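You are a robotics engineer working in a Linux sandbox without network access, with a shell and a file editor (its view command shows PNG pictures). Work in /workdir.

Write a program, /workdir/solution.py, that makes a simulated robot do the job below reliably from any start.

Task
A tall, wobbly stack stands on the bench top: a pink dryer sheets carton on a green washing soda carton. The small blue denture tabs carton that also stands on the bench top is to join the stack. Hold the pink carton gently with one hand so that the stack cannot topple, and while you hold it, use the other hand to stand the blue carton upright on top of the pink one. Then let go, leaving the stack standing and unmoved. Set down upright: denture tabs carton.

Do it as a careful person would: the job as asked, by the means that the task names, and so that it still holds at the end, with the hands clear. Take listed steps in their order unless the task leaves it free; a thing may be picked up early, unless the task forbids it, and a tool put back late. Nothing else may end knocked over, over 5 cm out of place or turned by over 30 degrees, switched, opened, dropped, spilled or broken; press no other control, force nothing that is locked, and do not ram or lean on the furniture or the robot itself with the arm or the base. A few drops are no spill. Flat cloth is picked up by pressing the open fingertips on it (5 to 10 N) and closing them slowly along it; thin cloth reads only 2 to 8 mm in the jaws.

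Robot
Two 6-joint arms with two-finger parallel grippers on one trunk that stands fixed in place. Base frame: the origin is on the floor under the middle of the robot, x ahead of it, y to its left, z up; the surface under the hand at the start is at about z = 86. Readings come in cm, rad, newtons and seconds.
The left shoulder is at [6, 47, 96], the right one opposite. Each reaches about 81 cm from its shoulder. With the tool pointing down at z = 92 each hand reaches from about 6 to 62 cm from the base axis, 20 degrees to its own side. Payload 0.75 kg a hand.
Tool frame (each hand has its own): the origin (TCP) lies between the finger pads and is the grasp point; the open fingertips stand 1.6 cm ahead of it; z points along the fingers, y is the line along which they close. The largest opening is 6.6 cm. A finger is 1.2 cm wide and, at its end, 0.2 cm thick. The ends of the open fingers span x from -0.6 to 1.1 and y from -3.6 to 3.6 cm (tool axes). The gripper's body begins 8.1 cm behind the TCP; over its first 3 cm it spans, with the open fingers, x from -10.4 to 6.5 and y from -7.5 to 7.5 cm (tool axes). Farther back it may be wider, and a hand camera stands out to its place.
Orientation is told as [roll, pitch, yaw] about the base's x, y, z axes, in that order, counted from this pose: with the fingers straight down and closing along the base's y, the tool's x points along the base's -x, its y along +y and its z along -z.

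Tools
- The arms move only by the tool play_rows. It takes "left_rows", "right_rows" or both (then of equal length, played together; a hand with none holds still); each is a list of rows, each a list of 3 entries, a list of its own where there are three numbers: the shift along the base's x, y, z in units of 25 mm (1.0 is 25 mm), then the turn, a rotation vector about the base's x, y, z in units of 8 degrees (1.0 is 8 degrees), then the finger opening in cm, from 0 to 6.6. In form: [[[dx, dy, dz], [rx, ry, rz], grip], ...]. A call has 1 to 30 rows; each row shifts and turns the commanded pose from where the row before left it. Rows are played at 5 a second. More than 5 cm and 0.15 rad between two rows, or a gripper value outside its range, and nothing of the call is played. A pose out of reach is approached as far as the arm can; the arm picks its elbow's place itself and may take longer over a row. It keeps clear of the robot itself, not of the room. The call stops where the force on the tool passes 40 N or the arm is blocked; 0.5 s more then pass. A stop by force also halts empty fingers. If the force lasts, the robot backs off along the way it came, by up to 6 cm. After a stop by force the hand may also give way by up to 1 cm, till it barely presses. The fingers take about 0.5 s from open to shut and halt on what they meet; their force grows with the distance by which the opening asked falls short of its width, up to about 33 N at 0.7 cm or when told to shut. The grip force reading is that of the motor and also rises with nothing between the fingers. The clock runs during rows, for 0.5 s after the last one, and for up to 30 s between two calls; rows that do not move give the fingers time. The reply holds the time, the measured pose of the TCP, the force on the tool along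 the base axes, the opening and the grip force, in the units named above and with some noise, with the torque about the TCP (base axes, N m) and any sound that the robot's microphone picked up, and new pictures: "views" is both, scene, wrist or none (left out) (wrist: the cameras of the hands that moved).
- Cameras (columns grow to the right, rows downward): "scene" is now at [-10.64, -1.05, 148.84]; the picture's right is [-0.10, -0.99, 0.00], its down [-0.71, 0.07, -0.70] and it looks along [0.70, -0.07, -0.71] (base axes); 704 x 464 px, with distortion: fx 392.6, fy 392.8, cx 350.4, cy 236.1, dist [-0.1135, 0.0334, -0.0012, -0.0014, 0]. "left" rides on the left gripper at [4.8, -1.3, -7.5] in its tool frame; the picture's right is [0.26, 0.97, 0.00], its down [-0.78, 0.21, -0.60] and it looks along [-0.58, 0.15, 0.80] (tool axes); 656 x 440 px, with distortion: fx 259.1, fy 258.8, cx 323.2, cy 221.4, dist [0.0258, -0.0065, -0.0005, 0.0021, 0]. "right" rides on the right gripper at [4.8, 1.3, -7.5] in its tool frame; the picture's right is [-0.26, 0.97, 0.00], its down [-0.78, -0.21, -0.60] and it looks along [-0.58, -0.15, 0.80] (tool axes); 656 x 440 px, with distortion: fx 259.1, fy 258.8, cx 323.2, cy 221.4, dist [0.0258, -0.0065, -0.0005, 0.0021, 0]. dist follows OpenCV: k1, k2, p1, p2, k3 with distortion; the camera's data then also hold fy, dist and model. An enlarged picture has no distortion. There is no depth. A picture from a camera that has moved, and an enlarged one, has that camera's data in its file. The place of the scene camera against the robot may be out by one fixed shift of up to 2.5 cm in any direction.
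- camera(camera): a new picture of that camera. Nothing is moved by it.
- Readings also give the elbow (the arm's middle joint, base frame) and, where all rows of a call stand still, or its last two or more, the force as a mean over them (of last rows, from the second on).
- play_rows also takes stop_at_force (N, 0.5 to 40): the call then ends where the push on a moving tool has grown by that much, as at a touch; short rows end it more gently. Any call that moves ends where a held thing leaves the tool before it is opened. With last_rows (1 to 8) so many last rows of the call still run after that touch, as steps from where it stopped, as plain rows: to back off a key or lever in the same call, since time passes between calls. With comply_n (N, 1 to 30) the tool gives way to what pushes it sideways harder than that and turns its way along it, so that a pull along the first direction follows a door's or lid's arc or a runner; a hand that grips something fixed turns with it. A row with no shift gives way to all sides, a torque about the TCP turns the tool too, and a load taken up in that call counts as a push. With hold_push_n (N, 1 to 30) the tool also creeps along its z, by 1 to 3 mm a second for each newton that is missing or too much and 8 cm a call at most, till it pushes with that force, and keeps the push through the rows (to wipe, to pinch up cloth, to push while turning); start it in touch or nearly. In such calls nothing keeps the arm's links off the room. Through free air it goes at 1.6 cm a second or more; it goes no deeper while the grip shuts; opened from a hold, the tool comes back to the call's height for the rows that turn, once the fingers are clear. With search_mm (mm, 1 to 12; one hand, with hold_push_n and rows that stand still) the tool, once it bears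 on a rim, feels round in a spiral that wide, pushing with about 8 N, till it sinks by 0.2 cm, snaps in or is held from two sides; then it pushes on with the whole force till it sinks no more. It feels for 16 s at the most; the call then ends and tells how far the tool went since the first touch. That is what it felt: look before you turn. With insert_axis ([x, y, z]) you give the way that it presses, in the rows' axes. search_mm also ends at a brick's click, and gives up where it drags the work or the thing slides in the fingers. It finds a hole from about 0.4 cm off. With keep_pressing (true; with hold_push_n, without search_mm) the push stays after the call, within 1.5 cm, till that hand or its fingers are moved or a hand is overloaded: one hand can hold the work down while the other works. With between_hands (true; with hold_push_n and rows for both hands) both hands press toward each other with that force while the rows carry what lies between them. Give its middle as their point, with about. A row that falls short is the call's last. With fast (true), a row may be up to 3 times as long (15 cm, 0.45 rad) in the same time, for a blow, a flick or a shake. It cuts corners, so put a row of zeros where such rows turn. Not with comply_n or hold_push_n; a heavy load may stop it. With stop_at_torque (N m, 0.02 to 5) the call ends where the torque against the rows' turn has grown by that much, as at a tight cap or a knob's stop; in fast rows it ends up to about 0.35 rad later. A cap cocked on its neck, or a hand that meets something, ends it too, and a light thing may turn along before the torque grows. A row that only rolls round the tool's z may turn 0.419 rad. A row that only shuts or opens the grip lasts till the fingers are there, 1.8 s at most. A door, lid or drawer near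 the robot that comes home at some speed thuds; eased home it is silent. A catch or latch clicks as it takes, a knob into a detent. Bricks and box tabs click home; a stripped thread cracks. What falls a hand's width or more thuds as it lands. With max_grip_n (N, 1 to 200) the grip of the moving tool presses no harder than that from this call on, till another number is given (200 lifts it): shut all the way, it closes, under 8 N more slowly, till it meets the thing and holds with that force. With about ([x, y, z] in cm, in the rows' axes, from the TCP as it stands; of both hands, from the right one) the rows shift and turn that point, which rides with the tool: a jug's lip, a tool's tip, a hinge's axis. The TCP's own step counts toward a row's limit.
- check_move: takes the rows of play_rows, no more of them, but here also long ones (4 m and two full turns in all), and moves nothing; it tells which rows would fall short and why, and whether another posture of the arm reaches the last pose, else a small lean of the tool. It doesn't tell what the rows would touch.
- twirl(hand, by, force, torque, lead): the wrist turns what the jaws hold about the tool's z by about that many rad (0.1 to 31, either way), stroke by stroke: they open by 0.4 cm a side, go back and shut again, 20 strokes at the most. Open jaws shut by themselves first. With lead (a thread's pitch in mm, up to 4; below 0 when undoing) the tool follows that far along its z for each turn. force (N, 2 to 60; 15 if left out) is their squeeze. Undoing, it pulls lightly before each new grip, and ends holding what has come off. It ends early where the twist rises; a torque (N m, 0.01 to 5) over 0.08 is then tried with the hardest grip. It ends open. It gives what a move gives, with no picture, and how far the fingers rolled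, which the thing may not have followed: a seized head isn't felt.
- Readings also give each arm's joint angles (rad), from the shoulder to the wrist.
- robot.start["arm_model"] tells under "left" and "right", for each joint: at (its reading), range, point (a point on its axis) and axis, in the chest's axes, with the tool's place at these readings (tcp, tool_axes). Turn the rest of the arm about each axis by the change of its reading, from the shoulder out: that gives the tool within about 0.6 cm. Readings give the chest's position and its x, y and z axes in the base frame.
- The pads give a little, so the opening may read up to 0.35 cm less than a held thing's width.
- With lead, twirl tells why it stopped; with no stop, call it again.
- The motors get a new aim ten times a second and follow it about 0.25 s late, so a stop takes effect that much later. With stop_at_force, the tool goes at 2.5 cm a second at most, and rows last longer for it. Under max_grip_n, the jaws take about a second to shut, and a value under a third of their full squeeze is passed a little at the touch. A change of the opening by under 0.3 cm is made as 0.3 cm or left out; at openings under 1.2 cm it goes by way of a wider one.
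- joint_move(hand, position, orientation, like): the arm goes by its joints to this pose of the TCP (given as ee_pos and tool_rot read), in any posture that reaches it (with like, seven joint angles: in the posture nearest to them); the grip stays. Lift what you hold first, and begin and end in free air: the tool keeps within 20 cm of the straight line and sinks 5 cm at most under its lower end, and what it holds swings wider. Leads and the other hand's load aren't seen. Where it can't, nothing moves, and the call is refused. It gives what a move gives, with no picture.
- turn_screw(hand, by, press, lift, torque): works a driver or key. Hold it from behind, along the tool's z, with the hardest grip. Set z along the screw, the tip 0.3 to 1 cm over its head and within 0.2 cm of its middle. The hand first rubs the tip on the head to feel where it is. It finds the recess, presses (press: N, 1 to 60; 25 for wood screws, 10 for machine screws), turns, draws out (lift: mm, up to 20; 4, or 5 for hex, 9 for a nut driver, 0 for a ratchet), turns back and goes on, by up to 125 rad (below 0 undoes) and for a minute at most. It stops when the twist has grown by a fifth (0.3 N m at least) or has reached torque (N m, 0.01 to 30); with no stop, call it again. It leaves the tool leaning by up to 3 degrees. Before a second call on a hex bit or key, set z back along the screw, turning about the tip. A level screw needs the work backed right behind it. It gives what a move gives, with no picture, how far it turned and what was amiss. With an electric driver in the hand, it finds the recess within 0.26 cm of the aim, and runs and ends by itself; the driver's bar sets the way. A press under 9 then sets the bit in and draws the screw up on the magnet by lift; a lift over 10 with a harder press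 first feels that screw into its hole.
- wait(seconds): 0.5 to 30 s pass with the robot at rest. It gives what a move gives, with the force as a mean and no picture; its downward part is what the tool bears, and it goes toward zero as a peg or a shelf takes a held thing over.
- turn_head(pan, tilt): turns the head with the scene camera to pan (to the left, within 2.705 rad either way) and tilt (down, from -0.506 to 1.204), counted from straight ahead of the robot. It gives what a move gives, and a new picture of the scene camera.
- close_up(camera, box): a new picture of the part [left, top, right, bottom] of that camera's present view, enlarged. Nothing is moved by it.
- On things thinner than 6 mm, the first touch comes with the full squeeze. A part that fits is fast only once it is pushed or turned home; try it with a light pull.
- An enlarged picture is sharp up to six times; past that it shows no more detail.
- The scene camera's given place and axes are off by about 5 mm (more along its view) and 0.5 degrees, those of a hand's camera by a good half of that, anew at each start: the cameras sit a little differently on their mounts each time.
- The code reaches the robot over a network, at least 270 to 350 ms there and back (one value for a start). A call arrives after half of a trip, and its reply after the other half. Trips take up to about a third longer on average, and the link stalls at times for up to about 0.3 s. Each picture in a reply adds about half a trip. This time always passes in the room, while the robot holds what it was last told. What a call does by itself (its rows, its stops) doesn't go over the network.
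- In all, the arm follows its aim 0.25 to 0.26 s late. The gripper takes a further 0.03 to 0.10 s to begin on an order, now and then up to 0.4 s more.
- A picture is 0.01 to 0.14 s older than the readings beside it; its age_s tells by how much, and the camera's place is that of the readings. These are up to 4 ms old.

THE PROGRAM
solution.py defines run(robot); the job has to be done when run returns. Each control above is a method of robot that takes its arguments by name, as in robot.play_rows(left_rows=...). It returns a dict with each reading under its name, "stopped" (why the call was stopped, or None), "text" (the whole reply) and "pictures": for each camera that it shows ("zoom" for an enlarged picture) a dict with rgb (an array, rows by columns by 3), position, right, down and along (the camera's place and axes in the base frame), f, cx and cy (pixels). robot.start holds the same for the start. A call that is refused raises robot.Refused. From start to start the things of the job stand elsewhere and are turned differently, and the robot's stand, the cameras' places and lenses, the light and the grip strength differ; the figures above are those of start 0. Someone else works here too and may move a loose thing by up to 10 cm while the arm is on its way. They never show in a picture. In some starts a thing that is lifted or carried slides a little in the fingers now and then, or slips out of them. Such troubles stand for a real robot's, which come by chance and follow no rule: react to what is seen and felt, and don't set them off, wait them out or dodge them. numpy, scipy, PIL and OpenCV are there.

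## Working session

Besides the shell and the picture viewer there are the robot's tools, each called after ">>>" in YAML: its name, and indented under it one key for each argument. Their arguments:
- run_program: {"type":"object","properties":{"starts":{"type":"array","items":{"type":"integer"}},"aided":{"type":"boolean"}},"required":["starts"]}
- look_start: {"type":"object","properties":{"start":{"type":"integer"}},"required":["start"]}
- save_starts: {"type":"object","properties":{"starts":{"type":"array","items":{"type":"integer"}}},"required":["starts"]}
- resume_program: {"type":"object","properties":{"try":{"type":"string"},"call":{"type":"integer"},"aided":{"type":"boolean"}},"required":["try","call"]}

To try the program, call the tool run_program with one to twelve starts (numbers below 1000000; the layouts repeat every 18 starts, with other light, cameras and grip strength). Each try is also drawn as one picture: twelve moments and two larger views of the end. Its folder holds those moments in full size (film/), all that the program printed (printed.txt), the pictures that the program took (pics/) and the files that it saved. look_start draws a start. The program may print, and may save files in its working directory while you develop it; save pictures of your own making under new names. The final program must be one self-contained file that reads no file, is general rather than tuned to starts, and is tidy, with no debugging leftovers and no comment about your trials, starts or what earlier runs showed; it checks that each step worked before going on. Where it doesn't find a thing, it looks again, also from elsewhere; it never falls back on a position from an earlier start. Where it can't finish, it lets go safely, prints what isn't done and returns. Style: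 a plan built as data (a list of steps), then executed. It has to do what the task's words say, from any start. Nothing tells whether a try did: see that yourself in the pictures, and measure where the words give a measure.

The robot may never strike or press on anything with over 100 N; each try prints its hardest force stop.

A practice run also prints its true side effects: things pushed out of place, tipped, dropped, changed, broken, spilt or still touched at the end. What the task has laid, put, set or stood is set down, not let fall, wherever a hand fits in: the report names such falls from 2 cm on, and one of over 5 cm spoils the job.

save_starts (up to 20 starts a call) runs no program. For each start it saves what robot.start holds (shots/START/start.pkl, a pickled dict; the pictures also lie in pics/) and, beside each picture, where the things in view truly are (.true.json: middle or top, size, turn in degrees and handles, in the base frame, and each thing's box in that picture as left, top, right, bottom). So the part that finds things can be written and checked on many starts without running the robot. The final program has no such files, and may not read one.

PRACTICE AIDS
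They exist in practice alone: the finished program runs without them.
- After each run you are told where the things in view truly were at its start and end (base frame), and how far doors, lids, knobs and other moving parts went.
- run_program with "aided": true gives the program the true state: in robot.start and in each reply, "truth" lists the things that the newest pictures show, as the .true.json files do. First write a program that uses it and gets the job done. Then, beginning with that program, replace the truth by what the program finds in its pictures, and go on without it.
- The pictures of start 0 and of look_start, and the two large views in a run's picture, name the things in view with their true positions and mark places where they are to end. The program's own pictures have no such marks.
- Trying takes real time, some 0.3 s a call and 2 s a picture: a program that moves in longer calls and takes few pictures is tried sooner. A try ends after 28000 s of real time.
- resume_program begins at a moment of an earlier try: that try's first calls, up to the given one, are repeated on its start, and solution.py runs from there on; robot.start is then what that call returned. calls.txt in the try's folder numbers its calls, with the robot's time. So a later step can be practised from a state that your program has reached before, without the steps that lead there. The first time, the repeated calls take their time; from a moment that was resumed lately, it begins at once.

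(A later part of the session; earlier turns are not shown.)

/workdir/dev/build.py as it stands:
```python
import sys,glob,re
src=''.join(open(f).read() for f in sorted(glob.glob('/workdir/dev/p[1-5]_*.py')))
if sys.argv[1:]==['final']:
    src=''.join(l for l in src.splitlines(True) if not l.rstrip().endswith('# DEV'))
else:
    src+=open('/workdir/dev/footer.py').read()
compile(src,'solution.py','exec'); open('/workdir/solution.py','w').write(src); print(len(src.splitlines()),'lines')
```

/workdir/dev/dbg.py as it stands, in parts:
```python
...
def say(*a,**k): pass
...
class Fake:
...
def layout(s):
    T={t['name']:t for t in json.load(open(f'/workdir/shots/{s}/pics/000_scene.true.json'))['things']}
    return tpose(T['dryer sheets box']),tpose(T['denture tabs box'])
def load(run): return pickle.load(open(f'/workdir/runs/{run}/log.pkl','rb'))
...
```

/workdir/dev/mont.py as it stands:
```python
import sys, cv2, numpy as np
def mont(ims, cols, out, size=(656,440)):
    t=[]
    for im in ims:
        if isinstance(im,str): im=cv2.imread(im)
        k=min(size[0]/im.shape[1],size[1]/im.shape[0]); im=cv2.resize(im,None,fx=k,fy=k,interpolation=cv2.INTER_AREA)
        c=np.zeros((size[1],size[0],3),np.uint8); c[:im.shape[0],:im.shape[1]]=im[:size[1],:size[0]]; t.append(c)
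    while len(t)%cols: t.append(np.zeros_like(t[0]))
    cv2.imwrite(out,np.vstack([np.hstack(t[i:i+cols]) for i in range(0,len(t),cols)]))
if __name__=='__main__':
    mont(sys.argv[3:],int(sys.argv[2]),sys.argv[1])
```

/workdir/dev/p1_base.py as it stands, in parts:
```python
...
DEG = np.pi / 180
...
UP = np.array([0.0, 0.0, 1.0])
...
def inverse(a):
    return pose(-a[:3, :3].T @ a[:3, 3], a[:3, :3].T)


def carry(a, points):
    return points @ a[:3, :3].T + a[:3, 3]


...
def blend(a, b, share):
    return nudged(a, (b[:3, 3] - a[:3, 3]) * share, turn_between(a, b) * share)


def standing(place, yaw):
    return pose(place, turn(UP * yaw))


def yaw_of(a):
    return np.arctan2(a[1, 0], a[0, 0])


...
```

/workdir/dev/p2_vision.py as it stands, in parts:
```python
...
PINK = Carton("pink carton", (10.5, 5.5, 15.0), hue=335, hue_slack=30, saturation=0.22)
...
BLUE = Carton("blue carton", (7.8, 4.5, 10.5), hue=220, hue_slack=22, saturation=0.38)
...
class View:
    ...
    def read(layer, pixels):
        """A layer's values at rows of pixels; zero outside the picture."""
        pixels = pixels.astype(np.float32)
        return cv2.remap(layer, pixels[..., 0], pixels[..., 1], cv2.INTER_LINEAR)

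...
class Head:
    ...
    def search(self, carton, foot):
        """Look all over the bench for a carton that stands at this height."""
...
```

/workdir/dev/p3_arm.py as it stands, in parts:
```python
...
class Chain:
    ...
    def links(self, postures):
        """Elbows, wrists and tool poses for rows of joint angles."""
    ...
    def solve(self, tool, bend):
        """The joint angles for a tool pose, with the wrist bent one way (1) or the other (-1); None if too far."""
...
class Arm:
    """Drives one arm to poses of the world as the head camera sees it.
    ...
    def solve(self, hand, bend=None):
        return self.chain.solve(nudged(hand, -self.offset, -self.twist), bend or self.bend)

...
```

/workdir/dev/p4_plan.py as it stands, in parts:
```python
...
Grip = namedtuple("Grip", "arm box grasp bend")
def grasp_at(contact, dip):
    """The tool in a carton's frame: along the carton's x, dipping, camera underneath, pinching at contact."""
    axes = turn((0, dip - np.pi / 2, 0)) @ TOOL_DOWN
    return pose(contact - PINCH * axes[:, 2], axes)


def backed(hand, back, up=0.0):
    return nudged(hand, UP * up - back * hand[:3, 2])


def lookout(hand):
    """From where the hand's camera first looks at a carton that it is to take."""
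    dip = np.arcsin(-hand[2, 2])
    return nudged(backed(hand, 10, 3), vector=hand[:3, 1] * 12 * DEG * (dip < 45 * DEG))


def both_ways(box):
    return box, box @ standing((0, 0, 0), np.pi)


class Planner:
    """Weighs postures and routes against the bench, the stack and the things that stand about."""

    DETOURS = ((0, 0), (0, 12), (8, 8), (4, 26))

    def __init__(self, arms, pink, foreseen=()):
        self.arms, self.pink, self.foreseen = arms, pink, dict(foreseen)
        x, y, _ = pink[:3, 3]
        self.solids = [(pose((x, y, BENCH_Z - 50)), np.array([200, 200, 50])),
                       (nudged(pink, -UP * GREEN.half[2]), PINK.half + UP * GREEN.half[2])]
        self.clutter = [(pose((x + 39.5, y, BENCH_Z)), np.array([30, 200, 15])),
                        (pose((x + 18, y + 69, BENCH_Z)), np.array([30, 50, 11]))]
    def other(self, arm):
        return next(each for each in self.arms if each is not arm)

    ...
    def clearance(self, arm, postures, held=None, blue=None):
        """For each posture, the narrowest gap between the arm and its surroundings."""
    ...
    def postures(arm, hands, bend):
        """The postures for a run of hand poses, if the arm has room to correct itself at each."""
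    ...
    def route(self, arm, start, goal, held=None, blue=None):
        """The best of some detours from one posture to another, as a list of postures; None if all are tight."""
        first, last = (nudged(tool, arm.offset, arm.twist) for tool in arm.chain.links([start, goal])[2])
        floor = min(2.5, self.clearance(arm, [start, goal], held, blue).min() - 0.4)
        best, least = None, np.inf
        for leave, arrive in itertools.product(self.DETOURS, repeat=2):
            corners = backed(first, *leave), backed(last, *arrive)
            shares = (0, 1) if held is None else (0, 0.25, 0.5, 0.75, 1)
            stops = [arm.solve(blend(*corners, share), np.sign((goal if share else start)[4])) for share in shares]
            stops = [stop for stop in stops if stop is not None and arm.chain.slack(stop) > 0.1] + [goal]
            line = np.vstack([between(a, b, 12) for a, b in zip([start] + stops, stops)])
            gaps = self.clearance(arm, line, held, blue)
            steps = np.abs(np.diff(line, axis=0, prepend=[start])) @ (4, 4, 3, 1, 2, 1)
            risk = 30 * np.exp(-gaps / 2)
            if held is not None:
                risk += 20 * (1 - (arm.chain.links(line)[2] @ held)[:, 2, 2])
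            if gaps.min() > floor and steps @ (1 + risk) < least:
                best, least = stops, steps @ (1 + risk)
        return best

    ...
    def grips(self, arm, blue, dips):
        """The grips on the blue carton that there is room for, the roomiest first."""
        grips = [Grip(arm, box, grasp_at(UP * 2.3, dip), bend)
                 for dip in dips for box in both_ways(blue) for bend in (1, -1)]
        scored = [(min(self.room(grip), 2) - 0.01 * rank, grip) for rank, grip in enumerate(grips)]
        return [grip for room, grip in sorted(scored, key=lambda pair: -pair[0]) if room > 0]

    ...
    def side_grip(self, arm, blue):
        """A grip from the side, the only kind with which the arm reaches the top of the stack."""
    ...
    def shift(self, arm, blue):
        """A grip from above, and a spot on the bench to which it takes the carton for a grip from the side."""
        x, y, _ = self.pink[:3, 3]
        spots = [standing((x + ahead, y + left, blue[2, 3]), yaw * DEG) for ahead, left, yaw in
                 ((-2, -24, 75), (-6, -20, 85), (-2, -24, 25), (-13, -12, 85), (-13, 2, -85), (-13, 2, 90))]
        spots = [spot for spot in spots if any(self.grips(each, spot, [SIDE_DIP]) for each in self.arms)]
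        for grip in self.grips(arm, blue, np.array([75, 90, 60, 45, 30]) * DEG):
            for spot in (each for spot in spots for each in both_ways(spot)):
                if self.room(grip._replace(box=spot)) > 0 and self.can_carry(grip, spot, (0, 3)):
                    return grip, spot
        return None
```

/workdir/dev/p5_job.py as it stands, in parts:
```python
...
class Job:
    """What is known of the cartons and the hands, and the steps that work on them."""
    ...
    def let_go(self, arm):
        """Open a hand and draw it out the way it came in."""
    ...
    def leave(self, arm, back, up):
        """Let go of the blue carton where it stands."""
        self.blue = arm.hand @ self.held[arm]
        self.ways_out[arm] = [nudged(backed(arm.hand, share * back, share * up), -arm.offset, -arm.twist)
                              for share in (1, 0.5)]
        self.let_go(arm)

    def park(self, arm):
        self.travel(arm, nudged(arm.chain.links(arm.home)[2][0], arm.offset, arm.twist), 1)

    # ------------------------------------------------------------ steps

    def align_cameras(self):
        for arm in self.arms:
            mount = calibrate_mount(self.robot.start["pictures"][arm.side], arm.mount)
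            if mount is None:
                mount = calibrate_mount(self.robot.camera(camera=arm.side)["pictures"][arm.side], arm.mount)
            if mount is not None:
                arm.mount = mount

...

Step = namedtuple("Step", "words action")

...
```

View /workdir/v/a.png

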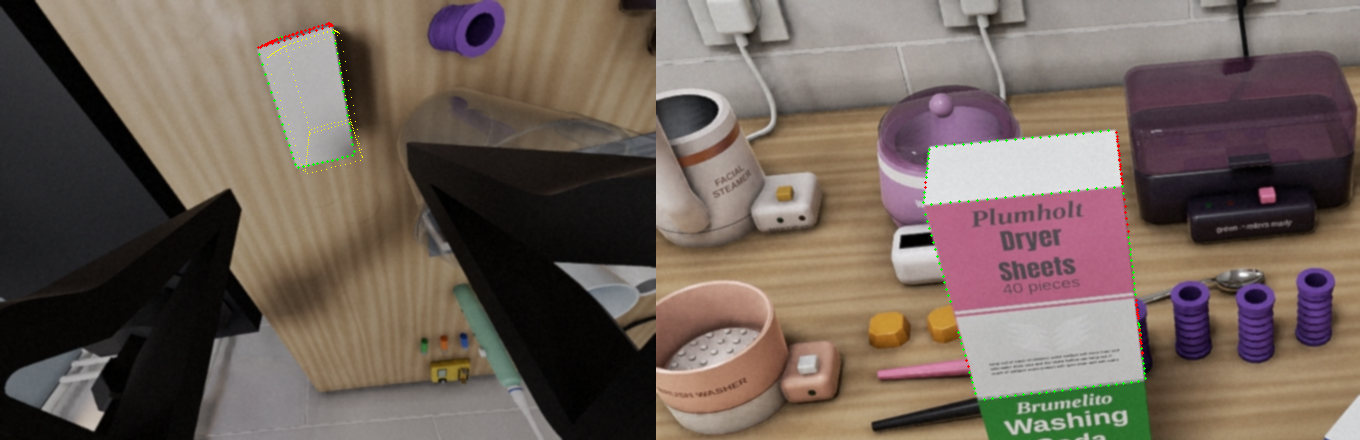

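```bash
cd /workdir/dev; cat > t19.py <<'EOF'
from dbg import *
R=Fake(0); arms=[Arm(R,'right'),Arm(R,'left')]
pink,blue=layout(17); P=Planner(arms,pink)
for a in arms:
    hold=P.hold(P.other(a)); A=Planner(arms,pink,{hold.arm:hold.arm.solve(hold.box@hold.grasp,1)})
    for dip in (10,30,45,60,72):
        for box in both_ways(blue):
            for bend in (1,-1):
                g=Grip(a,box,grasp_at(UP*2.3,dip*DEG),bend); h=box@g.grasp
                q=P.postures(a,[lookout(h), backed(h, 6), backed(h, 3), h, backed(h, 0, 4)],bend)
                if q is not None: print(a.side,dip,round(yaw_of(box)/DEG),bend,P.clearance(a,q).round(1),A.clearance(a,q).round(1))
EOF
python3 t19.py
```

```text
right 10 126 1 [ 1.3 -0.5  1.2  0.6  0.6] [ 1.3 -0.5  1.2  0.6  0.6]
right 10 126 -1 [ 1.3 -0.5  1.2  0.6  0.6] [ 1.3 -0.5  1.2  0.6  0.6]
right 30 126 1 [6.1 3.5 1.9 0.5 0.5] [6.1 3.5 1.9 0.5 0.5]
right 30 126 -1 [6.1 3.5 1.9 0.5 0.5] [6.1 3.5 1.9 0.5 0.5]
right 45 126 1 [ 5.1  2.9  1.3 -0.3 -0.3] [ 5.1  2.9  1.3 -0.3 -0.3]
right 45 126 -1 [ 5.1  2.9  1.3 -0.3 -0.3] [ 5.1  2.9  1.3 -0.3 -0.3]
right 60 126 1 [ 2.8  1.2 -0.  -1.2 -1.2] [ 2.8  1.2 -0.  -1.2 -1.2]
right 60 126 -1 [ 2.8  1.2 -0.  -1.2 -1.2] [ 2.8  1.2 -0.  -1.2 -1.2]
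right 72 126 1 [ 0.3 -0.7 -1.2 -1.2 -1.2] [ 0.3 -0.7 -1.2 -1.2 -1.2]
left 10 -54 -1 [8.2 3.8 3.3 2.8 2.8] [8.2 3.8 3.3 2.8 2.8]
left 60 -54 1 [4.3 3.1 2.2 1.4 1.4] [ 2.4 -2.  -3.6 -2.8 -3.8]
left 72 -54 1 [2.5 1.8 1.2 0.7 0.7] [ 0.1 -4.  -4.7 -2.9 -6. ]
```

```bash
cd /workdir/dev; python3 - <<'EOF'
s=open('p4_plan.py').read()
s=s.replace("DETOURS = ((0, 0), (0, 12), (8, 8), (4, 26))","DETOURS = ((0, 0), (0, 12), (0, 28), (10, 0), (10, 14), (12, 28))")
s=s.replace('''            corners = backed(first, *leave), backed(last, *arrive)
            shares = (0, 1) if held is None else (0, 0.25, 0.5, 0.75, 1)
            stops = [arm.solve(blend(*corners, share), np.sign((goal if share else start)[4])) for share in shares]
''','''            corners = backed(first, *leave), backed(last, *arrive)
            shares = (1,) if held is None else (0.25, 0.5, 0.75, 1)
            stops = [arm.solve(hand, np.sign(start[4])) for hand in (backed(first, leave[0]), corners[0])]
            stops += [arm.solve(blend(*corners, share), np.sign(goal[4])) for share in shares]
''')
s=s.replace("grips = [Grip(arm, box, grasp_at(UP * 2.3, dip), bend)","grips = [Grip(arm, box, grasp_at(UP * (2.2 + np.sin(dip)), dip), bend)")
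s=s.replace("np.array([75, 90, 60, 45, 30]) * DEG","np.array([60, 72, 45, 30, 10]) * DEG")
open('p4_plan.py','w').write(s)
EOF
cat > t20.py <<'EOF'
from dbg import *
R=Fake(0); arms=[Arm(R,'right'),Arm(R,'left')]
rng=np.random.default_rng(0); im=np.full((520,720,3),255,np.uint8); from collections import Counter; C=Counter()
def px(p): return int(200-p[1]*10),int(640-p[0]*10-40)
cases=[layout(s) for s in range(18)]
for k in range(260):
    pink,blue=layout(k%18); a=rng.uniform(0,7); cases.append((pink,standing(blue[:3,3]+rng.uniform(4,10)*np.array([np.cos(a),np.sin(a),0]),rng.uniform(0,4))))
t=time.time()
for k,(pink,blue) in enumerate(cases):
    pts=carry(blue,BLUE.rims[0]); loc=np.abs(carry(inverse(pink),pts))[:,:2]-PINK.half[:2]
    if np.linalg.norm(np.maximum(loc,0),axis=1).min()<2.5 or blue[0,3]<25 or pts[:,0].max()>pink[0,3]+12: continue
    P=Planner(arms,pink); o='none'
    for a in sorted(arms,key=lambda arm: np.linalg.norm(arm.chain.links(arm.home)[1][0] - blue[:3, 3])):
        if P.side_grip(a,blue): o='side '+a.side; break
        if P.shift(a,blue): o='shift '+a.side; break
    C[o]+=1
    if k<18: print(k,o,end='; ')
    col={'side right':(0,160,0),'side left':(160,160,0),'shift right':(255,0,0),'shift left':(255,0,255),'none':(0,0,255)}[o]
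    sh=np.array([41,5,0])-pink[:3,3]*(1,1,0)
    cv2.line(im,px(carry(blue,np.array([1.5,0,0]))+sh),px(carry(blue,np.array([-1.5,0,0]))+sh),col,3 if o=='none' else 1)
cv2.rectangle(im,px((41-2.75,5-5.25)),px((43.75,10.25)),(0,0,0))
print(C,time.time()-t); cv2.imwrite('../v/a.png',im[:400])
EOF
python3 t20.py
```

```text
0 side right; 1 side right; 2 shift right; 3 side right; 4 shift right; 5 side right; 6 side right; 7 side right; 8 side right; 9 side right; 10 side right; 11 side right; 12 shift right; 13 shift right; 14 shift right; 15 side right; 16 side right; 17 side left; Counter({'side right': 145, 'shift right': 44, 'none': 17, 'side left': 3}) 37.658305644989014
```

View /workdir/v/a.png

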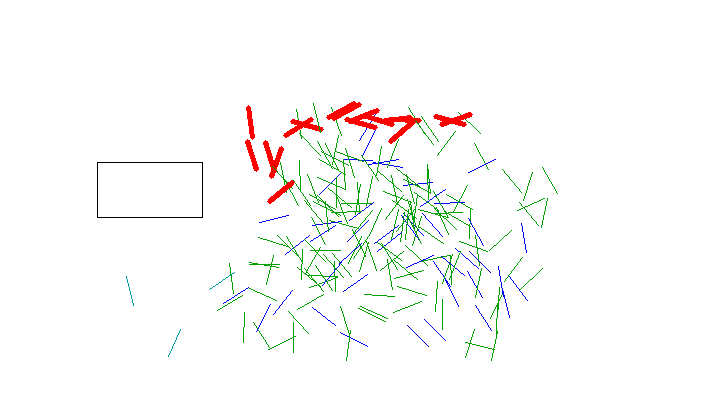

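```bash
cd /workdir/dev; python3 - <<'EOF'
s=open('p5_job.py').read()
a=s.index('Step = namedtuple')
s=s[:a]+'''Step = namedtuple("Step", "words action again_from")

FIND_BLUE = "find the blue carton"
PLAN = [
    Step("align the hand cameras", Job.align_cameras, "align the hand cameras"),
    Step("find the stack", Job.find_stack, "find the stack"),
    Step(FIND_BLUE, Job.find_blue, FIND_BLUE),
    Step("choose a grip on the blue carton", Job.choose_grip, FIND_BLUE),
    Step("hold the pink carton", Job.hold_pink, "find the stack"),
    Step("pick up the blue carton", Job.pick_up_blue, FIND_BLUE),
    Step("stand the blue carton on the pink one", Job.stand_blue, FIND_BLUE),
    Step("let go of the pink carton", Job.release_pink, "let go of the pink carton"),
    Step("check the stack", Job.check_stack, FIND_BLUE),
]
SETBACKS = 4


def run(robot):
    job, names = Job(robot), [step.words for step in PLAN]
    index, setbacks = 0, 0
    while index < len(PLAN):
        step = PLAN[index]
        say("==", step.words)  # DEV
        try:
            step.action(job)
            index += 1
        except (Trouble, robot.Refused) as trouble:
            print(f"Could not {step.words}: {trouble}.")
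            say("!!", str(trouble))  # DEV
            setbacks += 1
            if setbacks > SETBACKS:
                print("Not done: " + ", ".join(names[index:]) + ".")
                return
            job.regroup()
            index = names.index(step.again_from)
'''
s=s.replace('''    # ------------------------------------------------------------ steps
''','''    def regroup(self):
        for arm in self.arms:
            if arm is not self.holder and np.abs(arm.posture - arm.home).max() > 0.2:
                self.let_go(arm)
                self.park(arm)

    # ------------------------------------------------------------ steps
''')
open('p5_job.py','w').write(s)
EOF
python3 build.py
cat > summ.py <<'EOF'
import sys,glob,re
from dbg import *
for d in sorted(glob.glob(f'/workdir/runs/{sys.argv[1]}_start*'),key=lambda d:int(d.split('start')[1])):
    T=open(d+'/log.txt').read().split('\n'); L=load(d.split('/')[-1])
    sup={}
    for n in L['notes']: k=n['tag']+n['what'][0]; sup[k]=min(sup.get(k,(9,9)),(round(n['support'],2),round(n['match'],2)))
    print(d.split('/')[-1],len(L['calls']),' '.join(f'{k}:{a:.2f}/{b:.2f}' for k,(a,b) in sup.items() if a<0.65))
    for l in T:
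        if re.search(r'!!|STOP|ound|\] (grip|shift) |Trace|stands',l): print('   ',l[:170])
EOF
```

```text
1150 lines
```

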